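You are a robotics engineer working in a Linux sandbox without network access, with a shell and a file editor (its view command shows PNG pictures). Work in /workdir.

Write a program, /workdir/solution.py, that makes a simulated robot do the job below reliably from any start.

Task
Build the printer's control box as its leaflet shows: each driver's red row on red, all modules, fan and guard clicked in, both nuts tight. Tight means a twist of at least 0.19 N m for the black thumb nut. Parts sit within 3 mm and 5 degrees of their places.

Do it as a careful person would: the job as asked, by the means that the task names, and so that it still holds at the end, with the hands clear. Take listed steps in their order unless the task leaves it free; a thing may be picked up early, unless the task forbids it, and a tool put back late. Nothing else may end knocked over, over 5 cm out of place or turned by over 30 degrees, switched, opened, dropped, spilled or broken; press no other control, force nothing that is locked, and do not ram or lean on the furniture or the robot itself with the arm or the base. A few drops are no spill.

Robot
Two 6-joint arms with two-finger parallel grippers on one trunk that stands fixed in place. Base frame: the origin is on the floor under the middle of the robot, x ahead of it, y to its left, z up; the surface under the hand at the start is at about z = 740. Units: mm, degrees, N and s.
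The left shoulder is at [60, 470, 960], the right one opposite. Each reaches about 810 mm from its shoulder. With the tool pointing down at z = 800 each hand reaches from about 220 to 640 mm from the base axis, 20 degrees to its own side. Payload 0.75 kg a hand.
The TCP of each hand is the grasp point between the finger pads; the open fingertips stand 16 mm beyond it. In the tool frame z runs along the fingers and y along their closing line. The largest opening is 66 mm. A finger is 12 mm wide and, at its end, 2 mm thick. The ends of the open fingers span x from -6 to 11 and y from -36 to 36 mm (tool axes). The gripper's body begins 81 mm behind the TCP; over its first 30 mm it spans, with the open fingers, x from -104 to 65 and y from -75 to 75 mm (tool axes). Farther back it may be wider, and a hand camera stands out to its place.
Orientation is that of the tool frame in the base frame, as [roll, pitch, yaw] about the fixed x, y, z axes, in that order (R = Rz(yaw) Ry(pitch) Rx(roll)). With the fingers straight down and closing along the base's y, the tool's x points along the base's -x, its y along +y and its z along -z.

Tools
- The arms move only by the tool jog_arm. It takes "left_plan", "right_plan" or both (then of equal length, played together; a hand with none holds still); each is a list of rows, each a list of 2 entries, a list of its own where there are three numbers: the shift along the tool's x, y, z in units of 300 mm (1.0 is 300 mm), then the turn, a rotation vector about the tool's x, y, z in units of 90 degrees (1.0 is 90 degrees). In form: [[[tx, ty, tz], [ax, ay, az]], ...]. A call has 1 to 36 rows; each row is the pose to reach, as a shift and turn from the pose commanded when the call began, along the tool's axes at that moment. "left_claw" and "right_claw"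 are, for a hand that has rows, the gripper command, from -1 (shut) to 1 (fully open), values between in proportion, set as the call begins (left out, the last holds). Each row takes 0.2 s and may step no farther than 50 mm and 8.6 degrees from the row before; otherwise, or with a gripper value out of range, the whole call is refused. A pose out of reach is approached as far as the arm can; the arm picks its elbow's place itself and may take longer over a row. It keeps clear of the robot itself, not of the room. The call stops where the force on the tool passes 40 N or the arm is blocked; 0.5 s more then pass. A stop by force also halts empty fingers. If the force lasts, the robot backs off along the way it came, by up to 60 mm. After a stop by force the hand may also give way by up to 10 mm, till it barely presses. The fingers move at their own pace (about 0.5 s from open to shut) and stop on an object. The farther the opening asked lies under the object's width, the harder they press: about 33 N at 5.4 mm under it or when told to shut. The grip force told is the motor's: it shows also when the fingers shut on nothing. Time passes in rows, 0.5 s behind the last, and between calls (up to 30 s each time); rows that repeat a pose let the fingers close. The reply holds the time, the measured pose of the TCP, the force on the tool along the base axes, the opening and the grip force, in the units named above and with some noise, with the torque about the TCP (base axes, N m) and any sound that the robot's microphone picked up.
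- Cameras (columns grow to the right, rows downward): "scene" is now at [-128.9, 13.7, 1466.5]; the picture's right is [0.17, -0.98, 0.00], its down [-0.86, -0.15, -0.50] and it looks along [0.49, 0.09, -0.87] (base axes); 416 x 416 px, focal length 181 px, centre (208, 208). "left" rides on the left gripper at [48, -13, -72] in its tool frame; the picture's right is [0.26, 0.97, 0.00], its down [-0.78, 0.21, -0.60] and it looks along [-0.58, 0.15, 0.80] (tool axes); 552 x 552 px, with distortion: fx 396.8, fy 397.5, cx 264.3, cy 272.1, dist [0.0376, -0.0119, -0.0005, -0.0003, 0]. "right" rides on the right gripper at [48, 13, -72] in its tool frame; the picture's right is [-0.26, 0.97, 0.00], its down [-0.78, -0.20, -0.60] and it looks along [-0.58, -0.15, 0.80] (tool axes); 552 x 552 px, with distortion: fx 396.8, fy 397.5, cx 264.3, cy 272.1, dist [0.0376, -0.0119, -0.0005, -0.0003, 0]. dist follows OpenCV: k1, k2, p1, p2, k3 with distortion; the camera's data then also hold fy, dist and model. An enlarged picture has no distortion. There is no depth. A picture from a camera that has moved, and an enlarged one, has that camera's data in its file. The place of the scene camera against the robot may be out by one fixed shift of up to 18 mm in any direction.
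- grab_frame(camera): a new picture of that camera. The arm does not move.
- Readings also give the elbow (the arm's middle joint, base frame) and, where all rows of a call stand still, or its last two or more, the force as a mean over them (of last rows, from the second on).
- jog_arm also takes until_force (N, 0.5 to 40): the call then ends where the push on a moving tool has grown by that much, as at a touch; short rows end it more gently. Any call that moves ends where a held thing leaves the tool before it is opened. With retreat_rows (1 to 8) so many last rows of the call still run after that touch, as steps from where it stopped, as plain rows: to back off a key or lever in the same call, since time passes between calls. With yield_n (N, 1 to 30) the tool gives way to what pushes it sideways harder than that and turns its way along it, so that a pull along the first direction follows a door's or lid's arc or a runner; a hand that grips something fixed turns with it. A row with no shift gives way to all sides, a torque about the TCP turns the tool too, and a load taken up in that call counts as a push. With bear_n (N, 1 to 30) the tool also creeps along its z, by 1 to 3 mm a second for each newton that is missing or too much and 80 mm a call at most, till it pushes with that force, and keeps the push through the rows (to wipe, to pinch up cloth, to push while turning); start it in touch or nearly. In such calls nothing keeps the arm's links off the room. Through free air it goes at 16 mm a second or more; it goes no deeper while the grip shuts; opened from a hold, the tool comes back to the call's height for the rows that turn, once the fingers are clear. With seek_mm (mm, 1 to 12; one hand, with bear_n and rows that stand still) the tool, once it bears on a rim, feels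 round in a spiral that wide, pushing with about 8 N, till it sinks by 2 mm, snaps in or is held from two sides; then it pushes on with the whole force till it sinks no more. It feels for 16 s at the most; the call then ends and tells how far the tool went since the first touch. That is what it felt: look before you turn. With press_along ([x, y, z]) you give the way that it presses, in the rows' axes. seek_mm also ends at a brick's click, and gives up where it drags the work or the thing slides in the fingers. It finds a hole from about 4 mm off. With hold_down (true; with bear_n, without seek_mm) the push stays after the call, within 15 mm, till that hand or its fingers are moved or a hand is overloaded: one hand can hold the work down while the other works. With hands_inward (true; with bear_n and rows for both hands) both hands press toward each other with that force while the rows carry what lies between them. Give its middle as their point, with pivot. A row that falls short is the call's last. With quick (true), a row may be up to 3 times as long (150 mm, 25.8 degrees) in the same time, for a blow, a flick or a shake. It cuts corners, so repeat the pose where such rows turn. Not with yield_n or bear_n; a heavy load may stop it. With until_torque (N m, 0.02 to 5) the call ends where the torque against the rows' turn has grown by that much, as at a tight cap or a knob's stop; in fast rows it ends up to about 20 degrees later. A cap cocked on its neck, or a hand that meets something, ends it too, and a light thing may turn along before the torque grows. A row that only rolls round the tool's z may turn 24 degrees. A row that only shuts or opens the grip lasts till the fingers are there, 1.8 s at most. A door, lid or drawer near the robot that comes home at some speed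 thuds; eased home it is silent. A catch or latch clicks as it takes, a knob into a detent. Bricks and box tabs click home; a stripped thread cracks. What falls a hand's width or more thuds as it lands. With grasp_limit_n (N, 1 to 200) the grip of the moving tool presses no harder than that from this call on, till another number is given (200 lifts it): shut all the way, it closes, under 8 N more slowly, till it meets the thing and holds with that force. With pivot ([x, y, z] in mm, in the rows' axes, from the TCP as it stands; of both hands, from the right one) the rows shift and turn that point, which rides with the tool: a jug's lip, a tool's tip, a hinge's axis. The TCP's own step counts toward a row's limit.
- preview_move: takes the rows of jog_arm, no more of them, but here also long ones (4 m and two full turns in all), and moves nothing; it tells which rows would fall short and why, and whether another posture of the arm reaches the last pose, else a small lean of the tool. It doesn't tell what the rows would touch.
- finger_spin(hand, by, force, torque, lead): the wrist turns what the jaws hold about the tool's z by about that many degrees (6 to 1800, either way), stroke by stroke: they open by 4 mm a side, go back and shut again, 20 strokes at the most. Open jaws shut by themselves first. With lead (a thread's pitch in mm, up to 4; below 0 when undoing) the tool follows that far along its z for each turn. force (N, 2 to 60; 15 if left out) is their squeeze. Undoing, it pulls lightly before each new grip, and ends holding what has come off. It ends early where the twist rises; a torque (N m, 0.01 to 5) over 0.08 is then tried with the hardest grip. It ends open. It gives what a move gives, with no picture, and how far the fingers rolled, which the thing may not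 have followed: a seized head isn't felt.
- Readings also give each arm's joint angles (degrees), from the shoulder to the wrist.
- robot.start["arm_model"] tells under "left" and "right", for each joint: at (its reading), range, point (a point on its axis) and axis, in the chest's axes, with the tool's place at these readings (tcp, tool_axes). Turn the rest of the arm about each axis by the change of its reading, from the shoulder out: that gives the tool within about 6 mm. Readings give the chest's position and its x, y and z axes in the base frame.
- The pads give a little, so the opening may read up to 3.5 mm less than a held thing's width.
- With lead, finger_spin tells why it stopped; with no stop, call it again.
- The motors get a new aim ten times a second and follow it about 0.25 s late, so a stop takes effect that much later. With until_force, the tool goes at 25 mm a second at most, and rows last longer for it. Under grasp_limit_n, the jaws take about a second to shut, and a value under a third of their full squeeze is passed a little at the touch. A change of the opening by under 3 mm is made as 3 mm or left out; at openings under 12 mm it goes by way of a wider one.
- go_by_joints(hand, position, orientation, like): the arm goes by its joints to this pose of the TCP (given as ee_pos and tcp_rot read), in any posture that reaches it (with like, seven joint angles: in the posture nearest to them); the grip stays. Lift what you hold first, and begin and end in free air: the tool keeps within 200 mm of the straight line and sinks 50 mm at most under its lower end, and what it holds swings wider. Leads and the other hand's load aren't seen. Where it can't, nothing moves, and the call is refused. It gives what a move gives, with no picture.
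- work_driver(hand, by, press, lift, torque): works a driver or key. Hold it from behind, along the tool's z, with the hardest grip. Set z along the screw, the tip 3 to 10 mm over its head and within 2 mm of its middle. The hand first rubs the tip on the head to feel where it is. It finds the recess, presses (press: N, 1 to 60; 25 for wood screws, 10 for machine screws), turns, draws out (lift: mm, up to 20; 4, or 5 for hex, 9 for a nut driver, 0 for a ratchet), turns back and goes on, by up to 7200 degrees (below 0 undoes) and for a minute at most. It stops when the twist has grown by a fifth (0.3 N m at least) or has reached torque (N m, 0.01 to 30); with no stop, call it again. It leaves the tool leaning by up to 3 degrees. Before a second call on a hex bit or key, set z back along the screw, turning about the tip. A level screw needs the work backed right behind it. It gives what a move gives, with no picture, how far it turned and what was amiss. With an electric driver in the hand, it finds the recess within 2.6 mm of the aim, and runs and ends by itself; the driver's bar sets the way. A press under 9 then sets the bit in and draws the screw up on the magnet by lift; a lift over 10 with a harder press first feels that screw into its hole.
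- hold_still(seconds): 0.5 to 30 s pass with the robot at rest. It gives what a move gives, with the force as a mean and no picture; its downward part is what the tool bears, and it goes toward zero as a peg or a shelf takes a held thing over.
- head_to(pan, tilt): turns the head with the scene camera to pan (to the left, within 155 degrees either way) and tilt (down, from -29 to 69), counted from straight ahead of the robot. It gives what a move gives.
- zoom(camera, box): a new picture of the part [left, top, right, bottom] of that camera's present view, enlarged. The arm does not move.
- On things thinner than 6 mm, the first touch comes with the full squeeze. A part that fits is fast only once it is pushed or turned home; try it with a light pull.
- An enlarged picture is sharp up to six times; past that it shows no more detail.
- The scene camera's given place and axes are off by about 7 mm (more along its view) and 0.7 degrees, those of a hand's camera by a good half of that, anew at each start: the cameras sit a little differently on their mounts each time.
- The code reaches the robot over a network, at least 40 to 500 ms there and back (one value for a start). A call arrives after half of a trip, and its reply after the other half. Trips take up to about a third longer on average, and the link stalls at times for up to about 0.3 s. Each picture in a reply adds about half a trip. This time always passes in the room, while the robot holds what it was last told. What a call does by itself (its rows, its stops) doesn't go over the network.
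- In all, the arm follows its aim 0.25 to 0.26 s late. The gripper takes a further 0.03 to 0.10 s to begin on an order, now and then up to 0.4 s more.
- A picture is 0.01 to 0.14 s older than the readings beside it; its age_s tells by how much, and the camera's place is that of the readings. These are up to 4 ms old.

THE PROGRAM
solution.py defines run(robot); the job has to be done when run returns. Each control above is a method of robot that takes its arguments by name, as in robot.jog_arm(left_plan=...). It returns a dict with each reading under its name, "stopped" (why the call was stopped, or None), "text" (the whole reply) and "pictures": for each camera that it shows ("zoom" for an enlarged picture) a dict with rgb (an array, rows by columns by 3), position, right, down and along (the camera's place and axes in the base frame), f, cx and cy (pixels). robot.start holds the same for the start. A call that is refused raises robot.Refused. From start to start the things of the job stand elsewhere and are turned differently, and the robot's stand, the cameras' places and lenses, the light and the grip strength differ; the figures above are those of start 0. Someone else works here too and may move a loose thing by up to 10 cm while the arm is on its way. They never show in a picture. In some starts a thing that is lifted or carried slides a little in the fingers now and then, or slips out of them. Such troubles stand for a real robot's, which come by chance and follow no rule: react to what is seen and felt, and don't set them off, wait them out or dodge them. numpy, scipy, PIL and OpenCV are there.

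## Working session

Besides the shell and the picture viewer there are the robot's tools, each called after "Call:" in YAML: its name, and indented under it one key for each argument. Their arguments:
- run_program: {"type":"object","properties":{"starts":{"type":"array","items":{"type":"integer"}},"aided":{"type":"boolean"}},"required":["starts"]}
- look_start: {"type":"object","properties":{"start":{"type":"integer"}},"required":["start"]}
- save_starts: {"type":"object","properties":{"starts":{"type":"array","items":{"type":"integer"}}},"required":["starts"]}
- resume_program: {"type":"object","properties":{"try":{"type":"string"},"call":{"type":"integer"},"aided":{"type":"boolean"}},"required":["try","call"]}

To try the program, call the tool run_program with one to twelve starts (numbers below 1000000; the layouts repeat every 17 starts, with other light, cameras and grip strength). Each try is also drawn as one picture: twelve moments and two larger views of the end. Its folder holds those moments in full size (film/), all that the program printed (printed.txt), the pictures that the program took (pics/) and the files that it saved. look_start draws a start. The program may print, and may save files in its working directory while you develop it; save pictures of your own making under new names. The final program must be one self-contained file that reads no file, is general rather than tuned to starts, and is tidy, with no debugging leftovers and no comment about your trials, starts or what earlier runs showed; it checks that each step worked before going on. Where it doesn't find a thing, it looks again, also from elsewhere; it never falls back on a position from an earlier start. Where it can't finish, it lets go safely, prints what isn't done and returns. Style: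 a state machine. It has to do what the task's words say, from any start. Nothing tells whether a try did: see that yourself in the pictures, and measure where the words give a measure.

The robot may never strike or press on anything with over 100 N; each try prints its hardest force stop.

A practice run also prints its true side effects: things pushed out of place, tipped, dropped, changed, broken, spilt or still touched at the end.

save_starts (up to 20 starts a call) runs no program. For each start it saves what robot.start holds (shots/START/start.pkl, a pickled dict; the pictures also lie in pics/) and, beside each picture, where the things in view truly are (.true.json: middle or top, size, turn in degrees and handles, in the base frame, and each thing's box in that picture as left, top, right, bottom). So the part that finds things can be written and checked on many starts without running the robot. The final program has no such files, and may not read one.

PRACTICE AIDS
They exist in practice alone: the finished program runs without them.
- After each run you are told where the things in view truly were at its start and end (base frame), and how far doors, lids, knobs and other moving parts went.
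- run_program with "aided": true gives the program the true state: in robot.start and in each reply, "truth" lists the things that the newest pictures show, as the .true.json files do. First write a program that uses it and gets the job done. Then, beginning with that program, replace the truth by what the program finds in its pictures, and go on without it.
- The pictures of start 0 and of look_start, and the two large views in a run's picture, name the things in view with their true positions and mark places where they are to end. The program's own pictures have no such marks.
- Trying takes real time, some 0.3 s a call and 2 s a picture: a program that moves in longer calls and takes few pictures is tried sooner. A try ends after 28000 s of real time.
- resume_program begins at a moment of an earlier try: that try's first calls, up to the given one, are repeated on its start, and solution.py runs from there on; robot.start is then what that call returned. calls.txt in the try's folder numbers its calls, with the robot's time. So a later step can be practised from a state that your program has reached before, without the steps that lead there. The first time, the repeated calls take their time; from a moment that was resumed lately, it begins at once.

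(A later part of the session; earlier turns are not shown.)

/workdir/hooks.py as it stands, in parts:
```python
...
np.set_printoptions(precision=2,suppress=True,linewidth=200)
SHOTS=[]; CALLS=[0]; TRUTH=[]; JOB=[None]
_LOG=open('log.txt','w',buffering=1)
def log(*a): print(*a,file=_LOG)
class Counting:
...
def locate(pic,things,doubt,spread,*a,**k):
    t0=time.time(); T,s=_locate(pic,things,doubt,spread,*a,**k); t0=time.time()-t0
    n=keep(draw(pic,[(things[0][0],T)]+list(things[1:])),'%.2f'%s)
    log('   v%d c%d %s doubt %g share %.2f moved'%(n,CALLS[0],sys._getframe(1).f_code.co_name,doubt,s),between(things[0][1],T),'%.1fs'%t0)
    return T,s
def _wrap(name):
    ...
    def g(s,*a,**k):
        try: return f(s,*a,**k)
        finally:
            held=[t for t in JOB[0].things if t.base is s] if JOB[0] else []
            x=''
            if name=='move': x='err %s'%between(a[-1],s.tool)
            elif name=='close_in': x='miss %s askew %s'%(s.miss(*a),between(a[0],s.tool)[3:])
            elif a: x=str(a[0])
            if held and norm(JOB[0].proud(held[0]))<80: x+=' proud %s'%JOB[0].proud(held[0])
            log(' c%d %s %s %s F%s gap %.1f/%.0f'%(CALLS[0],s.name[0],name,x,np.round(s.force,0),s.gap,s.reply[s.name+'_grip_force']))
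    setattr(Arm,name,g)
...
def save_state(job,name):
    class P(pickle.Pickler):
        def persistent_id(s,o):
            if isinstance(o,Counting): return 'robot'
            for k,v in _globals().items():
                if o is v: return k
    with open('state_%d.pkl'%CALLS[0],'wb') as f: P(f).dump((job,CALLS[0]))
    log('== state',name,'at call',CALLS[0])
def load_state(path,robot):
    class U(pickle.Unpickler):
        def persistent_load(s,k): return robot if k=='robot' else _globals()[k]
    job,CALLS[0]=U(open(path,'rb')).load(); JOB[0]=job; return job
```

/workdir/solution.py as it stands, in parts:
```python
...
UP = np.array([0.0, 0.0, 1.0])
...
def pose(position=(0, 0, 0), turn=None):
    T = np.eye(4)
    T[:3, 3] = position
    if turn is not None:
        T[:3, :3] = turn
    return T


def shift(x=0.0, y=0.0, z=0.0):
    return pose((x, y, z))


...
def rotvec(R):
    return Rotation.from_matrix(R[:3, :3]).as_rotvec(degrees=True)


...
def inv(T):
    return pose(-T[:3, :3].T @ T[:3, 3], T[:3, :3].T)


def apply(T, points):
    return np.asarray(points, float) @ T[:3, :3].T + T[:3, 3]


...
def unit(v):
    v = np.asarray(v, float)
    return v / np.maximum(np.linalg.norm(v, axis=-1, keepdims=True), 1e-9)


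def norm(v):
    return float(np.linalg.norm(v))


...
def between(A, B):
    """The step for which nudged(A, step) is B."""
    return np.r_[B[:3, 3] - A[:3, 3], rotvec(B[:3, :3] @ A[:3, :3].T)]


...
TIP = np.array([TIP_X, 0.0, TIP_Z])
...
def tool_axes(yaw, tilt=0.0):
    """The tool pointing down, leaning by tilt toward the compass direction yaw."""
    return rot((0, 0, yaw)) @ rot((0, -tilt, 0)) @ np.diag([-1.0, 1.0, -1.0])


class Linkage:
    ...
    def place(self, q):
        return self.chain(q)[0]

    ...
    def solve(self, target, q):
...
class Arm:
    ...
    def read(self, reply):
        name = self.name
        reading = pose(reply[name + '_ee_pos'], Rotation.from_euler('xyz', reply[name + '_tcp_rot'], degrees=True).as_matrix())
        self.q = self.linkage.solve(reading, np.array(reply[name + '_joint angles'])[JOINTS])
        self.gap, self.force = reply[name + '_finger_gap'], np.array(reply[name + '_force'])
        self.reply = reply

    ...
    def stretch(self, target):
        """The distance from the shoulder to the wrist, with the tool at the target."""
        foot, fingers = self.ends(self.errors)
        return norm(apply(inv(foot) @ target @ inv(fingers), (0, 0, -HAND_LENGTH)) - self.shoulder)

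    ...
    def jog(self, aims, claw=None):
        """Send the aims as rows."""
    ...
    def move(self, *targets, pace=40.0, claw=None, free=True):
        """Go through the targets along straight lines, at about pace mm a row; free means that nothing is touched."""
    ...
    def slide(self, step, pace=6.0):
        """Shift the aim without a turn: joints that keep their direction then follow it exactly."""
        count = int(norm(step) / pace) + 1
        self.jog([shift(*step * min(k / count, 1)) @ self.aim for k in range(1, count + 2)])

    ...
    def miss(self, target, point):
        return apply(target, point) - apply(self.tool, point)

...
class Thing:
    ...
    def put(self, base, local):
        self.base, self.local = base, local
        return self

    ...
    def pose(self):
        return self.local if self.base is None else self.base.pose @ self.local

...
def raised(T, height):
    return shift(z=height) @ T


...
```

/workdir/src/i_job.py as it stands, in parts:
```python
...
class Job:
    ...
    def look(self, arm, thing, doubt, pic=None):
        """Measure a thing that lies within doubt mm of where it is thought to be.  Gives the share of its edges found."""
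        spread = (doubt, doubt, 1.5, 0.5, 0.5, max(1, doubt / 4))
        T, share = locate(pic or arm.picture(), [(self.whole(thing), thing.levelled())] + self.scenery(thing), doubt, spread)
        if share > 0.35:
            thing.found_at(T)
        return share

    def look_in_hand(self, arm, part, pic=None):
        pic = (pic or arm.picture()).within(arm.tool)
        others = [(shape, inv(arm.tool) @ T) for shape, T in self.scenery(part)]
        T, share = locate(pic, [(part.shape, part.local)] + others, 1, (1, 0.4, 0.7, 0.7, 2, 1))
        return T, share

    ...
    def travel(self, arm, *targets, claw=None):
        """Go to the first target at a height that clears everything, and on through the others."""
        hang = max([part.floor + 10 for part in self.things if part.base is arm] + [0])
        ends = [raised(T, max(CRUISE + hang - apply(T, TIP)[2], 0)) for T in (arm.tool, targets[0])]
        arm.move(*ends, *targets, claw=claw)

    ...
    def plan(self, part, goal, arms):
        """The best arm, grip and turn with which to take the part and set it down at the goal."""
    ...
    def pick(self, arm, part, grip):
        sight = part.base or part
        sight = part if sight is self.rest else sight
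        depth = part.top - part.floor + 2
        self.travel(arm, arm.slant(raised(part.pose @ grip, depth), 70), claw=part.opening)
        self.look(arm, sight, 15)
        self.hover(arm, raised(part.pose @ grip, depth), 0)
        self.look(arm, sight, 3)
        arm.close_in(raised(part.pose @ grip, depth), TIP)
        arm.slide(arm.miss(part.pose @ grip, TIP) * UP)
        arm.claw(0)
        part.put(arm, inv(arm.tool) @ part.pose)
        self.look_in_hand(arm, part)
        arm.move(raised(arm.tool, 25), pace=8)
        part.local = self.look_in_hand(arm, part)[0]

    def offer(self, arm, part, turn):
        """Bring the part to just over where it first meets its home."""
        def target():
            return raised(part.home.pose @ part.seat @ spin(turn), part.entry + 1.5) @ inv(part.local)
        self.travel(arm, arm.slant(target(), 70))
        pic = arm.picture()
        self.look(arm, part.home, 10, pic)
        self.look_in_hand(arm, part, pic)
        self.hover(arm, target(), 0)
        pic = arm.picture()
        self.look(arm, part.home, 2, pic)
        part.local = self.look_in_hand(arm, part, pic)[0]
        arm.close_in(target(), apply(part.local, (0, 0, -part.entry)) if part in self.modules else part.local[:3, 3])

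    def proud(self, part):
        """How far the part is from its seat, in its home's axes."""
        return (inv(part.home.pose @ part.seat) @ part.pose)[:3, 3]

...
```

View /workdir/pics/m.png

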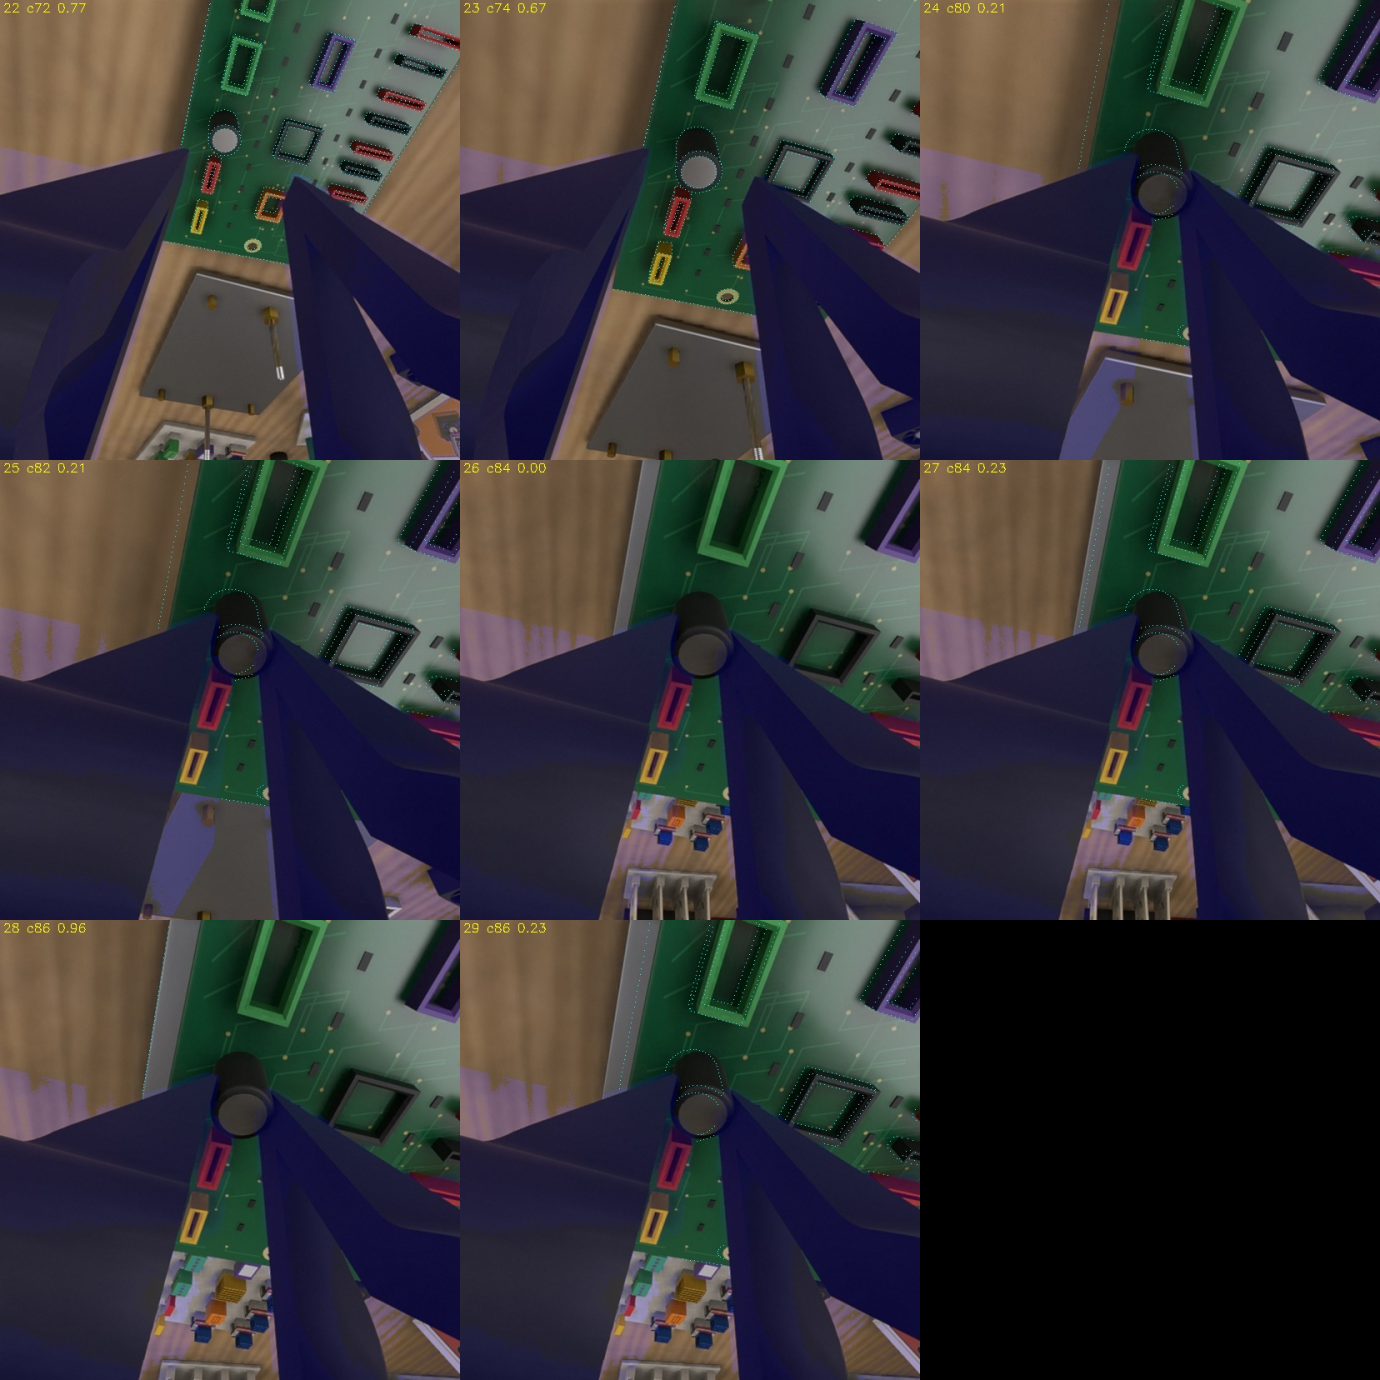

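```bash
cd /workdir && python - <<'EOF'
s=open('hooks.py').read()
s=s.replace("""            elif name=='close_in': x=""","""            elif name=='close_in': FOCUS[:]=a; x=""")
s=s.replace("""            elif a: x=str(a[0])
""","""            elif a: x=str(a[0])
            if name in('slide','bear','rest','claw') and FOCUS and norm(s.miss(*FOCUS)[:2])<9: x+=' off %s'%(-s.miss(*FOCUS))
""")
s=s.replace("JOB=[None]","JOB=[None]; FOCUS=[]")
open('hooks.py','w').write(s)
s=open('src/i_job.py').read()
s=s.replace("""        T, share = locate(pic, [(part.shape, part.local)] + others, 1, (1, 0.4, 0.7, 0.7, 2, 1))""","""        T, share = locate(pic, [(part.shape, part.local)] + others, 2, (1.5, 0.5, 0.8, 0.7, 2, 1))""")
s=s.replace("""        part.put(arm, inv(arm.tool) @ part.pose)
""","""        held = inv(arm.tool) @ part.pose
        part.put(arm, shift(y=-apply(held, (*part.centre, part.floor))[1]) @ held)
""")
s=s.replace("""        self.look(arm, part.home, 10, pic)
""","""        self.look(arm, part.home, 10, pic) if part not in (self.board, self.hood) else 0
""").replace("""        self.look(arm, part.home, 2, pic)
""","""        self.look(arm, part.home, 2, pic) if part not in (self.board, self.hood) else 0
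""")
open('src/i_job.py','w').write(s)
EOF
cat > x9.py <<'EOF'
def run(robot):
    job=load_state('/workdir/runs/020_start4/state_70.pkl',Counting(robot))
    B=job.board
    arm,grip,turn=job.plan(B,job.plate.pose@B.seat,[job.left]); log('grip',grip[:3,3],rotvec(grip))
    job.travel(arm,raised(job.plate.pose@B.seat@grip,100),claw=66); job.look(arm,job.plate,5)
    job.pick(arm,B,grip); job.offer(arm,B,turn)
    arm.slide(-6*UP)
    if job.proud(B)[2]<50:
        arm.slide(-job.proud(B)[2]*UP,5)
        arm.slide(-2*UP)
    save_state(job,'on studs')
EOF
cat src/*.py hooks.py x9.py > solution.py
```

```text
(no output)
```

Call:
resume_program:
  try: "020_start4"
  call: 70

```text
start 4: the program ran to its end; ended at 186 s after 24 calls; force stops 0; side effects: cb board is still touched; picture: runs/021_start4/film.png
truly, at the start (base frame, mm): steel base plate middle [455.0, 71.0, 775.0], turned -95.0 degrees; main board middle [421.0, 303.0, 766.0], turned -89.0 degrees; vented hood middle [665.0, 334.0, 772.0], turned -72.0 degrees; motor driver middle [518.0, -133.0, 761.0], turned -100.0 degrees; motor driver middle [512.0, -172.0, 761.0], turned -100.0 degrees; motor driver middle [505.0, -212.0, 761.0], turned -100.0 degrees; motor driver middle [498.0, -251.0, 761.0], turned -100.0 degrees; motor driver middle [453.0, -243.0, 761.0], turned -100.0 degrees; radio module middle [473.0, -125.0, 757.0], turned -100.0 degrees; heat sink middle [466.0, -164.0, 758.0], turned -100.0 degrees; heater relay middle [459.0, -204.0, 759.0], turned -100.0 degrees; terminal block middle [428.0, -117.0, 759.0], turned -100.0 degrees; terminal block middle [421.0, -156.0, 759.0], turned -100.0 degrees; red blade fuse middle [414.0, -196.0, 760.0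], turned -100.0 degrees; yellow blade fuse middle [407.0, -235.0, 760.0], turned -100.0 degrees; cooling fan middle [639.0, 115.0, 750.0], turned -114.0 degrees
truly, at the end (base frame, mm): steel base plate middle [455.0, 71.0, 775.0], turned -95.0 degrees; main board middle [455.0, 71.0, 771.0], turned -96.0 degrees; vented hood middle [665.0, 334.0, 772.0], turned -72.0 degrees; motor driver middle [512.0, -172.0, 761.0], turned -100.0 degrees; motor driver middle [505.0, -212.0, 761.0], turned -100.0 degrees; motor driver middle [498.0, -251.0, 761.0], turned -100.0 degrees; motor driver middle [453.0, -243.0, 761.0], turned -100.0 degrees; radio module middle [473.0, -125.0, 757.0], turned -100.0 degrees; heat sink middle [466.0, -164.0, 758.0], turned -100.0 degrees; heater relay middle [459.0, -204.0, 759.0], turned -100.0 degrees; terminal block middle [428.0, -117.0, 759.0], turned -100.0 degrees; terminal block middle [421.0, -156.0, 759.0], turned -100.0 degrees; red blade fuse middle [414.0, -196.0, 760.0], turned -100.0 degrees; yellow blade fuse middle [407.0, -235.0, 760.0], turned -100.0 degrees; cooling fan middle [639.0, 115.0, 750.0], turned -114.0 degrees; fan guard middle [597.0, 30.0, 745.0], turned -88.0 degrees
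```

```bash
cd /workdir && cat $(ls -d runs/* | tail -1)/log.txt
```

```text
grip [  3.1  -41.95  25.  ] [  0. 180.   0.]
 c71 l move err [ 1.2   0.5   1.53  0.25 -0.48  0.02] F[-11.  14.  -0.] gap 66.0/0
   v0 c72 look doubt 5 share 0.57 moved [-0.82 -0.37  0.56  0.15 -0.08  0.09] 0.3s
 c73 l move err [ 0.41  0.06 -0.6  -0.13 -0.32 -0.28] F[ 9. -6. -1.] gap 29.9/0
   v1 c74 look doubt 15 share 0.77 moved [ 0.28 -0.37  0.13  0.08  0.09  0.04] 0.4s
 c75 l move err [-2.01 -0.04  0.22  0.05  0.07  0.11] F[-8.  6.  4.] gap 29.9/0
   v2 c76 look doubt 3 share 0.70 moved [-0.38 -0.21 -0.25  0.05  0.15  0.02] 0.4s
 c77 l slide [  2.    -3.34 -12.34] F[-8.  5.  4.] gap 29.9/0
 c78 l slide [ 0.3  -2.22 -5.46] F[-9.  6.  4.] gap 29.9/0
 c79 l slide [-0.03 -1.29 -2.71] F[-8.  5.  5.] gap 29.9/0
 c79 l close_in miss [-0.17  0.78 -0.3 ] askew [ 0.11  0.04 -0.1 ] F[-8.  5.  5.] gap 29.9/0
 c80 l slide [ -0.    0.  -15.3] off [  2.32  -2.7  -15.42] F[-3.  2.  4.] gap 29.9/0
 c81 l claw 0 off [  2.4   -3.06 -15.54] F[-4.  3.  7.] gap 15.0/33
   v3 c82 look_in_hand doubt 2 share 0.60 moved [-0.21  0.07 -0.03 -0.1   0.06 -0.02] 0.3s
 c83 l move err [ 1.19 -0.46 -2.23  0.21  0.33  0.11] F[  1.   0. -10.] gap 15.0/33
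   v4 c84 look_in_hand doubt 2 share 0.59 moved [-0.24  0.1  -0.13 -0.22 -0.   -0.  ] 0.4s
 c85 l move err [-2.72  2.23 -0.6   0.31  0.01 -0.08] F[-12.  13.  -4.] gap 15.0/33
   v5 c86 look_in_hand doubt 2 share 0.57 moved [ 0.04 -0.02  0.02  0.02 -0.01  0.01] 0.4s
 c87 l move err [ 0.3  -1.31  1.05 -0.05 -0.29 -0.29] proud [-4.34  0.51 75.75] F[-10.  13.  -0.] gap 15.0/33
   v6 c88 look_in_hand doubt 2 share 0.55 moved [ 0.04 -0.02  0.03  0.03 -0.01  0.01] 0.4s
 c89 l slide [ -0.43  -2.48 -12.74] proud [ 0.74  1.24 65.01] F[-5.  6.  2.] gap 15.0/33
 c90 l slide [-0.71  0.65 -6.83] proud [ 1.94  2.18 60.81] F[ 2. -2.  4.] gap 15.0/33
 c91 l slide [-1.93  2.26 -6.31] proud [-0.8  -0.81 51.31] F[ 4. -4.  3.] gap 15.0/32
 c91 l close_in miss [ 0.82 -0.73  3.18] askew [-0.63 -0.69 -0.44] proud [-0.8  -0.81 51.31] F[ 4. -4.  3.] gap 15.0/32
 c92 l slide [-0. -0. -6.] off [-0.46  0.45 -8.24] proud [-0.53 -0.43 46.25] F[-2.  3.  2.] gap 15.0/33
 c93 l slide [ -0.    -0.   -46.25] off [ -0.51   0.47 -52.07] proud [-0.43 -0.55  2.43] F[ 2. -2.  4.] gap 15.0/33
 c94 l slide [-0. -0. -2.] off [ -0.4    0.03 -53.34] proud [-0.01 -0.4   1.16] F[ 2. -2.  8.] gap 15.0/33
== state on studs at call 94
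```

```bash
cd /workdir && cat > x8.py <<'EOF'
def run(robot):
    job=load_state('/workdir/runs/020_start4/state_70.pkl',Counting(robot)); A=job.left
    R=tool_axes(0); T=pose((330,100,860),R)
    job.travel(A,raised(T,40),T)
    def ramp(tag,dq,dz,n,rows=2):
        log(tag); q0=A.q.copy(); a0=A.linkage.solve(A.aim,A.q)
        for k in range(n):
            aim=shift(z=dz)@A.linkage.place(A.linkage.solve(A.aim,A.q)+dq)
            A.jog([aim]*rows); a=A.linkage.solve(A.aim,A.q)
            log(' aim',a-a0,'lag',a-A.q,'F',np.round(A.force),'M',A.reply['left_torque'],'t',A.reply['time_s'])
    e=np.eye(6)
    ramp('wrist -0.1',-0.1*e[4],0,14)
    ramp('wrist +0.1',0.1*e[4],0,14)
    ramp('wrist -0.15 with descent',-0.15*e[4],-2,10)
    ramp('wrist +0.4 with descent',0.4*e[4],-2,8)
    ramp('shoulder .15',0.15*e[1],0,10)
EOF
cat src/*.py hooks.py x8.py > solution.py
```

```text
(no output)
```

Call:
resume_program:
  try: "020_start4"
  call: 70

```text
start 4: the program ran to its end; ended at 208 s after 57 calls; force stops 0; side effects: none; picture: runs/022_start4/film.png
truly, at the start (base frame, mm): steel base plate middle [455.0, 71.0, 775.0], turned -95.0 degrees; main board middle [421.0, 303.0, 766.0], turned -89.0 degrees; vented hood middle [665.0, 334.0, 772.0], turned -72.0 degrees; motor driver middle [518.0, -133.0, 761.0], turned -100.0 degrees; motor driver middle [512.0, -172.0, 761.0], turned -100.0 degrees; motor driver middle [505.0, -212.0, 761.0], turned -100.0 degrees; motor driver middle [498.0, -251.0, 761.0], turned -100.0 degrees; motor driver middle [453.0, -243.0, 761.0], turned -100.0 degrees; radio module middle [473.0, -125.0, 757.0], turned -100.0 degrees; heat sink middle [466.0, -164.0, 758.0], turned -100.0 degrees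; heater relay middle [459.0, -204.0, 759.0], turned -100.0 degrees; terminal block middle [428.0, -117.0, 759.0], turned -100.0 degrees; terminal block middle [421.0, -156.0, 759.0], turned -100.0 degrees; red blade fuse middle [414.0, -196.0, 760.0], turned -100.0 degrees; yellow blade fuse middle [407.0, -235.0, 760.0], turned -100.0 degrees; cooling fan middle [639.0, 115.0, 750.0], turned -114.0 degrees
truly, at the end (base frame, mm): steel base plate middle [455.0, 71.0, 775.0], turned -95.0 degrees; main board middle [421.0, 303.0, 766.0], turned -89.0 degrees; vented hood middle [665.0, 334.0, 772.0], turned -72.0 degrees; cooling fan middle [639.0, 115.0, 750.0], turned -114.0 degrees; fan guard middle [597.0, 30.0, 745.0], turned -88.0 degrees; module holder middle [463.0, -184.0, 748.0], turned -100.0 degrees; peg strip middle [604.0, -65.0, 750.0], turned -73.0 degrees; poppy pane middle [434.0, -430.0, 792.0], turned -90.0 degrees; poppy pane middle [470.0, -430.0, 792.0], turned -90.0 degrees; poppy pane middle [506.0, -430.0, 792.0], turned -90.0 degrees; lantern base middle [485.0, -590.0, 760.0], turned -90.0 degrees; panel rack middle [485.0, -430.0, 750.0], turned -90.0 degrees; poppy pane middle [537.0, -430.0, 792.0], turned -90.0 degrees
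```

```bash
cd /workdir && cat $(ls -d runs/* | tail -1)/log.txt | sed 's/  */ /g'
```

```text
 c71 l move err [ 0.52 -0.6 1.16 0.21 -0.48 -0.16] F[ 2. -2. 6.] gap 66.0/0
wrist -0.1
 aim [ 0. 0. -0. -0. -0.1 0. ] lag [ 0.02 -0.24 0.12 0.06 -0.35 -0.14] F [ 0. -2. 4.] M [0.34, 0.08, -0.04] t 153.3
 aim [ 0. 0. -0. -0. -0.2 0. ] lag [ 0. -0.34 0.05 0.15 -0.23 -0.2 ] F [ 3. -3. 5.] M [0.26, 0.26, -0.01] t 154.3
 aim [ 0. -0. 0. -0. -0.3 0. ] lag [ 0. -0.33 -0.04 0.15 -0.26 -0.19] F [-1. 1. 4.] M [0.22, 0.2, 0.02] t 155.3
 aim [ 0. -0. 0. -0. -0.4 0. ] lag [ 0.01 -0.33 -0.07 0.15 -0.32 -0.18] F [-0. 1. 3.] M [0.18, 0.2, 0.04] t 156.3
 aim [ 0. -0. 0. -0. -0.5 0. ] lag [ 0.02 -0.45 -0.11 0.11 -0.41 -0.16] F [-5. 8. 1.] M [-0.1, 0.01, 0.06] t 157.3
 aim [ 0. -0. 0. -0. -0.6 0. ] lag [ 0.01 -0.51 -0.02 0.26 0.17 -0.21] F [ 2. -3. 4.] M [0.25, 0.26, -0.01] t 158.3
 aim [ 0. -0. 0. -0. -0.7 0. ] lag [ 0.01 -0.51 -0.07 0.25 0.11 -0.1 ] F [ 2. -3. 3.] M [0.07, 0.17, -0.01] t 159.3
 aim [ 0. -0. 0. -0. -0.8 0. ] lag [ 0.03 -0.58 -0.01 0.22 -0.12 -0.08] F [ 1. -2. 2.] M [0.02, 0.13, 0.03] t 160.3
 aim [ 0. -0. 0. -0. -0.9 0. ] lag [-0.01 -0.53 -0.17 0.23 -0.11 -0.22] F [1. 0. 3.] M [0.1, 0.17, 0.03] t 161.3
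 aim [ 0. -0. 0. -0. -1. 0.] lag [-0.02 -0.53 -0.19 0.22 -0.18 -0.12] F [-1. 2. 3.] M [0.05, 0.1, 0.02] t 162.3
 aim [ 0. -0. 0. -0. -1.1 0. ] lag [-0.02 -0.53 -0.19 0.22 -0.28 -0.12] F [-4. 7. 2.] M [-0.05, 0.06, 0.02] t 163.3
 aim [ 0. -0. 0. -0. -1.2 0. ] lag [-0.03 -0.54 -0.21 0.16 -0.27 -0.2 ] F [-1. 2. 3.] M [0.28, 0.1, -0.01] t 164.3
 aim [ 0. -0. 0. -0. -1.3 0. ] lag [-0.03 -0.55 -0.22 0.16 -0.35 -0.2 ] F [-1. 2. 3.] M [0.26, 0.09, -0.07] t 165.3
 aim [ 0. -0. 0. -0. -1.4 0. ] lag [-0.05 -0.61 -0.13 0.31 -0.15 -0.18] F [-0. 3. 3.] M [0.19, 0.27, 0.02] t 166.3
wrist +0.1
 aim [ 0. -0. 0. -0. 0.1 0. ] lag [-0.06 -0.62 -0.13 0.25 0.05 -0.25] F [ 2. -2. 3.] M [0.21, 0.28, 0.01] t 167.3
 aim [ 0. -0. 0. -0. 0.2 0. ] lag [-0.07 -0.63 -0.16 0.25 0.19 -0.26] F [-1. 3. 1.] M [-0.27, -0.09, 0.01] t 168.3
 aim [ 0. -0. 0. -0. 0.3 0. ] lag [-0.07 -0.62 -0.21 0.25 0.32 -0.26] F [-2. 2. 2.] M [-0.23, -0.07, 0.02] t 169.3
 aim [ 0. -0. 0. -0. 0.4 -0. ] lag [-0.1 -0.65 -0.17 0.32 0.34 -0.33] F [ 2. -4. 2.] M [-0.06, 0.05, 0.02] t 170.2
 aim [ 0. -0. 0. -0. 0.5 -0. ] lag [-0.09 -0.63 -0.37 0.29 0.48 -0.31] F [0. 1. 1.] M [-0.2, -0.05, 0.04] t 171.2
 aim [ 0. -0. 0. 0. 0.6 -0. ] lag [-0.09 -0.65 -0.35 0.26 0.44 -0.29] F [-1. 2. 1.] M [-0.28, -0.07, 0.04] t 172.2
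 aim [ 0. -0. 0. 0. 0.7 -0. ] lag [-0.11 -0.69 -0.32 0.33 0.47 -0.36] F [ 4. -4. 2.] M [-0.06, 0.03, 0.01] t 173.2
 aim [-0. -0. 0. 0. 0.8 -0. ] lag [-0.12 -0.68 -0.37 0.33 0.61 -0.36] F [ 0. -1. -1.] M [-0.28, -0.13, 0.04] t 174.2
 aim [-0. -0. 0. 0. 0.9 -0. ] lag [-0.05 -0.67 -0.42 0.22 0.68 -0.25] F [-1. 1. 1.] M [-0.31, -0.12, 0.03] t 175.2
 aim [-0. -0. 0. 0. 1. -0.] lag [-0.1 -0.64 -0.43 0.11 0.22 -0.16] F [-4. 4. 1.] M [-0.25, -0.26, -0.03] t 176.2
 aim [ 0. -0. 0. 0. 1.1 -0. ] lag [-0.07 -0.64 -0.42 0.1 0.3 -0.13] F [-2. 0. 0.] M [-0.09, -0.15, -0.04] t 177.2
 aim [ 0. -0. 0. 0. 1.2 -0. ] lag [-0.05 -0.67 -0.45 0.04 0.18 -0.09] F [-5. 7. -0.] M [-0.28, -0.1, 0.03] t 178.2
 aim [ 0. -0. 0. 0. 1.3 -0. ] lag [-0.06 -0.68 -0.43 0.04 0.27 -0.1 ] F [-1. 1. -0.] M [-0.14, -0.01, 0.06] t 179.2
 aim [ 0. -0. 0. 0. 1.4 -0. ] lag [-0.05 -0.67 -0.45 0.04 0.38 -0.09] F [-0. 1. 1.] M [-0.12, -0.03, 0.01] t 180.2
wrist -0.15 with descent
 aim [ 0. 0.17 0.13 0.01 -0.46 -0.01] lag [-0.05 -0.51 -0.33 0.05 -0.05 -0.1 ] F [0. 0. 2.] M [0.19, 0.25, 0.03] t 181.2
 aim [ 0. 0.35 0.26 0.01 -0.91 -0.03] lag [-0.01 -0.35 -0.22 0.02 -0.24 -0.05] F [-1. 2. 3.] M [0.24, 0.24, 0.03] t 182.2
 aim [ 0. 0.53 0.39 0.02 -1.36 -0.04] lag [-0.02 -0.36 -0.08 0.02 -0.53 -0.06] F [-3. 3. 5.] M [0.22, 0.26, 0.06] t 183.2
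 aim [ 0. 0.71 0.51 0.03 -1.82 -0.05] lag [-0.05 -0.28 -0.3 0.19 0.3 -0.13] F [ 2. -4. 4.] M [0.17, 0.26, 0.05] t 184.2
 aim [-0. 0.89 0.63 0.04 -2.27 -0.07] lag [-0.04 -0.25 -0.27 0.12 0.17 -0.09] F [ 0. -0. 5.] M [0.21, 0.25, 0.05] t 185.2
 aim [ 0. 1.07 0.75 0.04 -2.72 -0.08] lag [-0.03 -0.29 -0.16 0.19 -0.14 -0.13] F [-1. 3. 3.] M [0.21, 0.26, 0.0] t 186.2
 aim [ 0. 1.25 0.87 0.05 -3.17 -0.1 ] lag [-0.06 -0.32 -0.03 0.27 -0.46 -0.2 ] F [-2. 1. 4.] M [0.19, 0.23, 0.03] t 187.2
 aim [ 0. 1.44 0.98 0.06 -3.62 -0.11] lag [-0.04 -0.19 0.07 0.16 -0.18 -0.2 ] F [ 1. -2. 6.] M [0.2, 0.26, 0.05] t 188.2
 aim [ 0. 1.63 1.09 0.07 -4.07 -0.12] lag [-0.07 -0.35 0.13 0.13 -0.38 -0.22] F [0. 1. 4.] M [0.19, 0.28, 0.05] t 189.2
 aim [ 0. 1.82 1.2 0.07 -4.51 -0.14] lag [-0.04 -0.41 0.16 0.12 -0.13 -0.16] F [ 2. -3. 4.] M [0.27, 0.23, 0.02] t 190.2
wrist +0.4 with descent
 aim [-0. 0.19 0.11 0.01 0.1 -0.01] lag [-0.04 -0.25 -0.14 0.16 0.19 -0.2 ] F [-2. 3. 3.] M [-0.25, -0.24, 0.03] t 191.2
 aim [-0. 0.38 0.21 0.02 0.21 -0.03] lag [-0.06 -0.34 -0.08 0.17 0.26 -0.24] F [ 0. -0. 4.] M [-0.04, -0.01, 0.01] t 192.2
 aim [-0. 0.58 0.31 0.02 0.31 -0.04] lag [-0.05 -0.17 -0.13 0.14 0.4 -0.23] F [ 1. -1. 3.] M [-0.08, -0.03, 0.04] t 193.2
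 aim [-0. 0.77 0.41 0.03 0.42 -0.06] lag [-0.03 -0.34 -0.11 0.32 0.2 -0.22] F [-2. 3. 2.] M [-0.28, -0.1, 0.04] t 194.2
 aim [-0. 0.97 0.5 0.04 0.53 -0.07] lag [-0.04 -0.31 -0.02 0.34 0.13 -0.26] F [-1. 0. 4.] M [-0.08, -0.09, 0.02] t 195.2
 aim [ 0. 1.17 0.6 0.05 0.63 -0.08] lag [-0.04 -0.15 -0.05 0.31 0.26 -0.26] F [ 1. -2. 4.] M [-0.01, 0.01, 0.0] t 196.2
 aim [ 0. 1.37 0.69 0.06 0.74 -0.1 ] lag [-0.04 -0.25 -0.22 0.36 0.34 -0.29] F [-3. 5. 1.] M [-0.26, -0.22, 0.0] t 197.2
 aim [ 0. 1.57 0.77 0.06 0.85 -0.11] lag [-0.06 -0.26 -0.22 0.34 0.26 -0.32] F [-2. 4. 2.] M [-0.2, -0.17, 0.03] t 198.1
shoulder .15
 aim [ 0. 0.15 0. -0. -0. -0. ] lag [-0.02 -0.25 -0.14 0.31 0.17 -0.26] F [-1. 1. 4.] M [0.11, 0.07, 0.01] t 199.1
 aim [-0. 0.3 0. 0. -0. -0. ] lag [-0.02 -0.1 -0.2 0.3 0.23 -0.26] F [ 1. -1. 5.] M [0.28, 0.2, 0.02] t 200.1
 aim [ 0. 0.45 0. -0. -0. 0. ] lag [-0.04 -0.31 -0.15 0.35 -0.04 -0.31] F [-5. 7. 2.] M [-0.21, -0.18, 0.01] t 201.1
 aim [ 0. 0.6 0. -0. -0. 0. ] lag [-0.03 -0.28 -0.2 0.31 -0.01 -0.28] F [-3. 3. 3.] M [0.13, 0.1, 0.01] t 202.1
 aim [ 0. 0.75 0. -0. -0. 0. ] lag [-0.03 -0.17 -0.21 0.31 0.04 -0.28] F [-2. 2. 3.] M [0.22, 0.14, 0.01] t 203.1
 aim [ 0. 0.9 0. -0. -0. 0. ] lag [-0.05 -0.37 -0.18 0.39 -0.09 -0.34] F [-6. 11. 2.] M [-0.21, -0.16, -0.02] t 204.2
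 aim [ 0. 1.05 0. -0. -0. 0. ] lag [-0.04 -0.36 -0.13 0.32 -0.27 -0.3 ] F [-6. 8. 2.] M [-0.06, -0.06, 0.02] t 205.2
 aim [ 0. 1.2 0. -0. -0. 0. ] lag [-0.05 -0.26 -0.12 0.32 -0.23 -0.3 ] F [-3. 3. 4.] M [0.24, 0.17, -0.02] t 206.2
 aim [ 0. 1.35 0. -0. -0. 0. ] lag [-0.02 -0.28 -0.1 0.25 0.01 -0.23] F [-2. 3. 3.] M [0.29, 0.16, -0.03] t 207.2
 aim [ 0. 1.5 0. -0. -0. 0. ] lag [-0.04 -0.41 -0.1 0.28 0.06 -0.26] F [-6. 7. 3.] M [-0.25, -0.18, 0.03] t 208.2
```

```bash
cd /workdir && sed -i 's/A.jog(\[aim\]\*rows)/A.jog([aim@spin(1.3),aim,aim])/; s/,0,14)/,0,10)/' x8.py && cat src/*.py hooks.py x8.py > solution.py
```

```text
(no output)
```

Call:
resume_program:
  try: "020_start4"
  call: 70

```text
start 4: the program ran to its end; ended at 210 s after 49 calls; force stops 0; side effects: none; picture: runs/023_start4/film.png
truly, at the start (base frame, mm): steel base plate middle [455.0, 71.0, 775.0], turned -95.0 degrees; main board middle [421.0, 303.0, 766.0], turned -89.0 degrees; vented hood middle [665.0, 334.0, 772.0], turned -72.0 degrees; motor driver middle [518.0, -133.0, 761.0], turned -100.0 degrees; motor driver middle [512.0, -172.0, 761.0], turned -100.0 degrees; motor driver middle [505.0, -212.0, 761.0], turned -100.0 degrees; motor driver middle [498.0, -251.0, 761.0], turned -100.0 degrees; motor driver middle [453.0, -243.0, 761.0], turned -100.0 degrees; radio module middle [473.0, -125.0, 757.0], turned -100.0 degrees; heat sink middle [466.0, -164.0, 758.0], turned -100.0 degrees; heater relay middle [459.0, -204.0, 759.0], turned -100.0 degrees; terminal block middle [428.0, -117.0, 759.0], turned -100.0 degrees; terminal block middle [421.0, -156.0, 759.0], turned -100.0 degrees; red blade fuse middle [414.0, -196.0, 760.0], turned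 -100.0 degrees; yellow blade fuse middle [407.0, -235.0, 760.0], turned -100.0 degrees; cooling fan middle [639.0, 115.0, 750.0], turned -114.0 degrees
truly, at the end (base frame, mm): steel base plate middle [455.0, 71.0, 775.0], turned -95.0 degrees; main board middle [421.0, 303.0, 766.0], turned -89.0 degrees; vented hood middle [665.0, 334.0, 772.0], turned -72.0 degrees; cooling fan middle [639.0, 115.0, 750.0], turned -114.0 degrees; fan guard middle [597.0, 30.0, 745.0], turned -88.0 degrees; module holder middle [463.0, -184.0, 748.0], turned -100.0 degrees; peg strip middle [604.0, -65.0, 750.0], turned -73.0 degrees; poppy pane middle [434.0, -430.0, 792.0], turned -90.0 degrees; poppy pane middle [470.0, -430.0, 792.0], turned -90.0 degrees; poppy pane middle [506.0, -430.0, 792.0], turned -90.0 degrees; lantern base middle [485.0, -590.0, 760.0], turned -90.0 degrees; panel rack middle [485.0, -430.0, 750.0], turned -90.0 degrees; poppy pane middle [537.0, -430.0, 792.0], turned -90.0 degrees
```

```bash
cd /workdir && cat $(ls -d runs/* | tail -1)/log.txt | sed 's/  */ /g; s/aim .* lag//; s/ t .*//'
```

```text
 c71 l move err [ 0.52 -0.6 1.16 0.21 -0.48 -0.16] F[ 2. -2. 6.] gap 66.0/0
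wrist -0.1
  [-0.02 -0.34 -0.03 0.18 0.08 -0.23] F [ 3. -4. 4.] M [0.22, 0.24, 0.02]
  [ 0.02 -0.31 -0.17 0.11 0.18 -0.25] F [ 3. -3. 4.] M [0.21, 0.28, 0.02]
  [-0.03 -0.29 -0.57 0.15 0.37 -0.01] F [ 3. -4. 4.] M [0.23, 0.23, 0.0]
  [-0.03 -0.28 -0.6 0.17 0.3 -0.21] F [-3. 5. 1.] M [-0.28, -0.1, 0.05]
  [-0.01 -0.32 -0.52 0.13 0.01 0.02] F [-7. 9. 0.] M [-0.25, -0.12, 0.05]
  [-0.02 -0.36 -0.45 0.04 -0.04 0.36] F [-5. 7. 2.] M [0.31, 0.13, -0.1]
  [ 0.03 -0.38 -0.48 -0.03 -0.02 0.34] F [-3. 4. 2.] M [0.33, 0.13, -0.11]
  [ 0.02 -0.43 -0.4 0.21 0.12 0.02] F [-5. 6. 2.] M [0.06, -0.07, -0.04]
  [ 0.01 -0.47 -0.38 0.23 0.04 -0.29] F [-6. 10. 1.] M [-0.24, -0.06, 0.01]
  [-0. -0.49 -0.33 0.23 -0.08 -0.31] F [-6. 10. 0.] M [-0.31, -0.12, 0.06]
wrist +0.1
  [-0.02 -0.5 -0.3 0.16 0.08 -0.19] F [ 2. -2. 4.] M [0.31, 0.09, -0.08]
  [-0.02 -0.5 -0.34 0.17 0.23 -0.29] F [-1. 1. 2.] M [-0.25, -0.08, 0.03]
  [-0.04 -0.55 -0.27 0.21 0.22 -0.04] F [-0. 3. 1.] M [-0.21, -0.06, 0.02]
  [-0.04 -0.54 -0.31 0.22 0.35 -0.14] F [-3. 5. 1.] M [-0.29, -0.12, 0.03]
  [-0.06 -0.51 -0.38 0.21 0.48 0.05] F [ 2. -2. 2.] M [-0.11, 0.01, 0.01]
  [-0.09 -0.54 -0.38 0.3 0.53 -0.32] F [ 1. -2. 2.] M [-0.11, 0.04, -0.02]
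  [-0.04 -0.56 -0.42 0.03 0.29 0.03] F [-4. 6. -0.] M [-0.3, -0.14, 0.04]
  [-0.05 -0.6 -0.34 0.11 0.28 -0.11] F [-3. 5. 0.] M [-0.2, -0.07, 0.02]
  [-0.06 -0.58 -0.39 0.11 0.41 -0.22] F [ 2. -2. 2.] M [-0.26, -0.04, 0.03]
  [-0.08 -0.61 -0.38 0.18 0.45 -0.28] F [ 2. -1. 1.] M [-0.23, -0.08, 0.03]
wrist -0.15 with descent
  [-0.06 -0.41 -0.33 0.18 0.06 -0.27] F [-3. 5. 2.] M [-0.08, 0.05, 0.03]
  [-0.02 -0.33 -0.13 0.09 0.05 0.13] F [ 3. -2. 5.] M [0.34, 0.14, -0.1]
  [ 0.01 -0.25 -0.31 0.09 0.37 -0.03] F [ 2. -3. 5.] M [0.2, 0.26, 0.0]
  [-0.01 -0.27 -0.21 0.34 0.05 -0.38] F [ 1. -0. 4.] M [0.23, 0.27, 0.02]
  [-0.01 -0.11 -0.16 0.31 0.04 -0.05] F [ 1. -0. 5.] M [0.24, 0.24, -0.02]
  [-0.01 -0.09 -0.27 0.11 0.22 -0.05] F [ 2. -2. 5.] M [0.25, 0.12, -0.1]
  [-0.01 -0.19 -0.07 0.27 -0.06 -0.03] F [-2. 1. 4.] M [0.08, -0.02, -0.06]
  [-0.01 -0.2 -0.31 0.18 0.35 -0.16] F [-3. 4. 2.] M [-0.15, -0.06, 0.04]
  [-0.02 -0.26 -0.28 0.27 -0.2 -0.34] F [-1. 2. 4.] M [0.2, 0.27, 0.0]
  [-0.01 -0.31 -0.14 0.05 -0.08 0.2 ] F [-1. 1. 5.] M [0.29, 0.12, -0.06]
wrist +0.4 with descent
  [-0.02 -0.32 -0.13 0.1 0.1 0.05] F [-2. 1. 3.] M [0.04, -0.07, -0.07]
  [-0.02 -0.32 -0.13 0.37 0.17 0.09] F [-1. 2. 3.] M [-0.09, -0.12, -0.06]
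  [-0.01 -0.31 -0.06 0.32 0.22 0.01] F [-0. 2. 3.] M [-0.27, -0.16, -0.01]
  [-0.05 -0.24 0.03 0.39 0.25 -0.28] F [ 1. -2. 3.] M [-0.04, -0.01, 0.01]
  [-0.04 -0.25 -0.18 0.36 0.36 -0.27] F [-1. 1. 2.] M [-0.14, -0.11, -0.04]
  [-0.06 -0.24 -0.14 0.4 0.49 -0.22] F [0. 0. 3.] M [-0.21, -0.17, -0.02]
  [-0.05 -0.33 -0.19 0.35 0.38 -0.1 ] F [-4. 5. 2.] M [-0.25, -0.2, -0.05]
  [-0.04 -0.55 -0.08 0.34 0.04 -0.21] F [-1. 2. 4.] M [0.1, 0.13, 0.01]
shoulder .15
  [-0.03 -0.41 -0.11 0.35 0.09 -0.4 ] F [-2. 2. 4.] M [0.17, 0.18, 0.06]
  [-0.05 -0.33 -0.19 0.16 0.25 0.19] F [-3. 2. 3.] M [0.05, -0.1, -0.07]
  [-0.03 -0.32 -0.23 0.03 0.23 0.18] F [-4. 4. 3.] M [-0.02, -0.11, -0.05]
  [-0.03 -0.42 -0.17 0.17 0.25 0. ] F [-3. 4. 3.] M [-0.06, -0.11, -0.06]
  [ 0. -0.37 -0.11 0.04 0.11 0.11] F [-3. 4. 3.] M [-0.14, -0.2, -0.07]
  [ 0. -0.23 -0.17 0.04 0.17 0.01] F [-0. 0. 4.] M [0.12, 0.0, -0.08]
  [-0.02 -0.36 -0.15 0.14 0.13 0.04] F [-2. 4. 4.] M [0.08, -0.03, -0.06]
  [-0. -0.45 -0.08 0.18 0.08 -0.07] F [-3. 4. 3.] M [-0.05, -0.16, -0.06]
  [-0.11 -0.46 -0.16 0.35 0.31 -0.56] F [-3. 4. 3.] M [-0.06, -0.13, 0.01]
  [-0.12 -0.59 -0.11 0.22 -0.03 -0.01] F [-2. 2. 2.] M [0.05, -0.06, -0.09]
```

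```bash
cd /workdir && cat > x8.py <<'EOF'
def run(robot):
    job=load_state('/workdir/runs/020_start4/state_70.pkl',Counting(robot)); A=job.right
    job.travel(A,pose((300,-100,860),tool_axes(40)))
    for (x,y,z,head,tilt) in ((260,-250,770,60,0),(290,-150,775,90,0),(280,-60,775,90,10),(300,0,775,90,12),(260,80,775,90,18),(330,100,775,90,18),(300,130,840,70,30),(300,-30,840,60,0),(260,-160,840,20,30)):
        R=tool_axes(head,tilt); T=pose(np.array((x,y,z))-R@TIP,R)
        wrist=apply(T,(0,0,-200))-A.shoulder
        out=unit(wrist*(1,1,0)); side=np.cross(UP,out); geo=wrist[2]/norm(wrist[:2])
        for sign in (1,-1):
            if sign>0 and A.stretch(T)>575: continue
            res=[]
            for rep in range(3):
                def at(h,l): return shift(*(h*UP+out*(sign*l-(geo*h if sign<0 else 0))+side*l*0.9))@T
                A.move(raised(T,70),at(36,13),at(20,8),pace=20)
                time.sleep(0.8)
                for h,l in ((11,3.8),(4.5,1.4),(0,0)):
                    A.slide(A.miss(at(h,l),TIP))
                m=-A.miss(T,TIP); res.append((m@out,m@side,m[2],norm(between(T,A.tool)[3:])))
            print((x,y,z,head,tilt),'stretch %.0f'%A.stretch(T),'inward ' if sign>0 else 'outward',' '.join('[%.1f %.1f %.1f|%.1f]'%r for r in res))
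EOF
cat src/*.py hooks.py x8.py > solution.py
```

```text
(no output)
```

Call:
resume_program:
  try: "020_start4"
  call: 70

```text
start 4: the program ran to its end; ended at 597 s after 217 calls; force stops 0; side effects: none; picture: runs/024_start4/film.png
truly, at the start (base frame, mm): steel base plate middle [455.0, 71.0, 775.0], turned -95.0 degrees; main board middle [421.0, 303.0, 766.0], turned -89.0 degrees; vented hood middle [665.0, 334.0, 772.0], turned -72.0 degrees; motor driver middle [518.0, -133.0, 761.0], turned -100.0 degrees; motor driver middle [512.0, -172.0, 761.0], turned -100.0 degrees; motor driver middle [505.0, -212.0, 761.0], turned -100.0 degrees; motor driver middle [498.0, -251.0, 761.0], turned -100.0 degrees; motor driver middle [453.0, -243.0, 761.0], turned -100.0 degrees; radio module middle [473.0, -125.0, 757.0], turned -100.0 degrees; heat sink middle [466.0, -164.0, 758.0], turned -100.0 degrees; heater relay middle [459.0, -204.0, 759.0], turned -100.0 degrees; terminal block middle [428.0, -117.0, 759.0], turned -100.0 degrees; terminal block middle [421.0, -156.0, 759.0], turned -100.0 degrees; red blade fuse middle [414.0, -196.0, 760.0], turned -100.0 degrees; yellow blade fuse middle [407.0, -235.0, 760.0], turned -100.0 degrees; cooling fan middle [639.0, 115.0, 750.0], turned -114.0 degrees
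truly, at the end (base frame, mm): steel base plate middle [455.0, 71.0, 775.0], turned -95.0 degrees; main board middle [421.0, 303.0, 766.0], turned -89.0 degrees; vented hood middle [665.0, 334.0, 772.0], turned -72.0 degrees; spacer sleeve middle [597.0, -40.0, 766.0], turned 107.0 degrees; spacer sleeve middle [612.0, -90.0, 766.0], turned 107.0 degrees; motor driver middle [518.0, -133.0, 761.0], turned -100.0 degrees; motor driver middle [512.0, -172.0, 761.0], turned -100.0 degrees; motor driver middle [505.0, -212.0, 761.0], turned -100.0 degrees; radio module middle [473.0, -125.0, 757.0], turned -100.0 degrees; heat sink middle [466.0, -164.0, 758.0], turned -100.0 degrees; heater relay middle [459.0, -204.0, 759.0], turned -100.0 degrees; terminal block middle [428.0, -117.0, 759.0], turned -100.0 degrees; terminal block middle [421.0, -156.0, 759.0], turned -100.0 degrees; red blade fuse middle [414.0, -196.0, 760.0], turned -100.0 degrees; yellow blade fuse middle [407.0, -235.0, 760.0], turned -100.0 degrees; cooling fan middle [639.0, 115.0, 750.0], turned -114.0 degrees
(260, -250, 770, 60, 0) stretch 296 inward  [-0.6 -0.2 -0.7|0.6] [0.4 -0.2 -0.0|0.1] [0.0 -0.3 -0.4|0.3]
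(260, -250, 770, 60, 0) stretch 296 outward [-0.3 1.0 -0.5|0.2] [-0.1 -0.3 0.1|0.3] [-0.8 -0.3 0.3|0.3]
(290, -150, 775, 90, 0) stretch 392 inward  [-0.0 -0.2 0.2|0.4] [0.7 0.5 -0.7|0.4] [-0.2 -0.1 0.4|0.1]
(290, -150, 775, 90, 0) stretch 392 outward [-0.2 -0.1 -0.4|0.2] [-0.1 0.3 -0.2|0.7] [-2.0 0.3 -0.4|0.1]
(280, -60, 775, 90, 10) stretch 430 inward  [0.5 -0.8 0.1|0.4] [-0.8 0.5 0.2|0.3] [-0.1 0.5 0.4|0.4]
(280, -60, 775, 90, 10) stretch 430 outward [-0.1 0.7 -0.6|0.4] [-0.8 0.3 0.2|0.2] [-0.3 0.4 0.4|0.2]
(300, 0, 775, 90, 12) stretch 485 inward  [0.3 0.3 -0.3|0.2] [0.3 -0.2 0.4|0.3] [-0.3 0.5 -0.4|0.3]
(300, 0, 775, 90, 12) stretch 485 outward [0.2 -0.2 -1.5|0.7] [-0.3 -0.1 -1.2|0.4] [-1.0 0.5 -0.7|0.2]
(260, 80, 775, 90, 18) stretch 520 inward  [0.1 0.8 -0.4|0.2] [0.1 1.1 1.6|0.3] [-0.5 0.6 0.9|0.3]
(260, 80, 775, 90, 18) stretch 520 outward [-0.2 -0.4 -0.6|0.3] [-0.2 -0.3 -0.3|0.4] [-0.2 0.6 0.5|0.2]
(330, 100, 775, 90, 18) stretch 568 inward  [0.3 0.1 0.6|0.2] [1.6 0.0 4.8|0.7] [0.9 0.1 2.1|0.3]
(330, 100, 775, 90, 18) stretch 568 outward [-0.7 0.4 -1.6|0.4] [0.5 -0.2 0.8|0.3] [-1.1 0.7 -0.6|0.2]
(300, 130, 840, 70, 30) stretch 539 inward  [0.0 0.9 0.7|0.6] [-1.1 -0.1 -1.1|0.3] [-0.6 -0.4 -0.3|0.2]
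(300, 130, 840, 70, 30) stretch 539 outward [0.1 -0.4 2.0|0.4] [-0.3 0.3 -0.7|0.3] [-0.4 -0.2 -1.0|0.3]
(300, -30, 840, 60, 0) stretch 508 inward  [0.3 0.9 0.4|0.6] [-1.0 0.4 0.2|0.6] [0.7 -0.1 0.3|0.4]
(300, -30, 840, 60, 0) stretch 508 outward [-0.2 0.2 0.5|0.2] [-0.9 -0.2 0.4|0.3] [-0.0 -0.4 -0.4|0.5]
(260, -160, 840, 20, 30) stretch 295 inward  [-0.6 0.7 -0.2|0.2] [-0.4 0.1 -0.2|0.7] [0.6 0.4 -0.6|0.1]
(260, -160, 840, 20, 30) stretch 295 outward [-0.4 -0.4 -0.3|0.3] [0.1 0.3 -0.5|0.5] [-0.4 0.7 -0.1|0.4]
```

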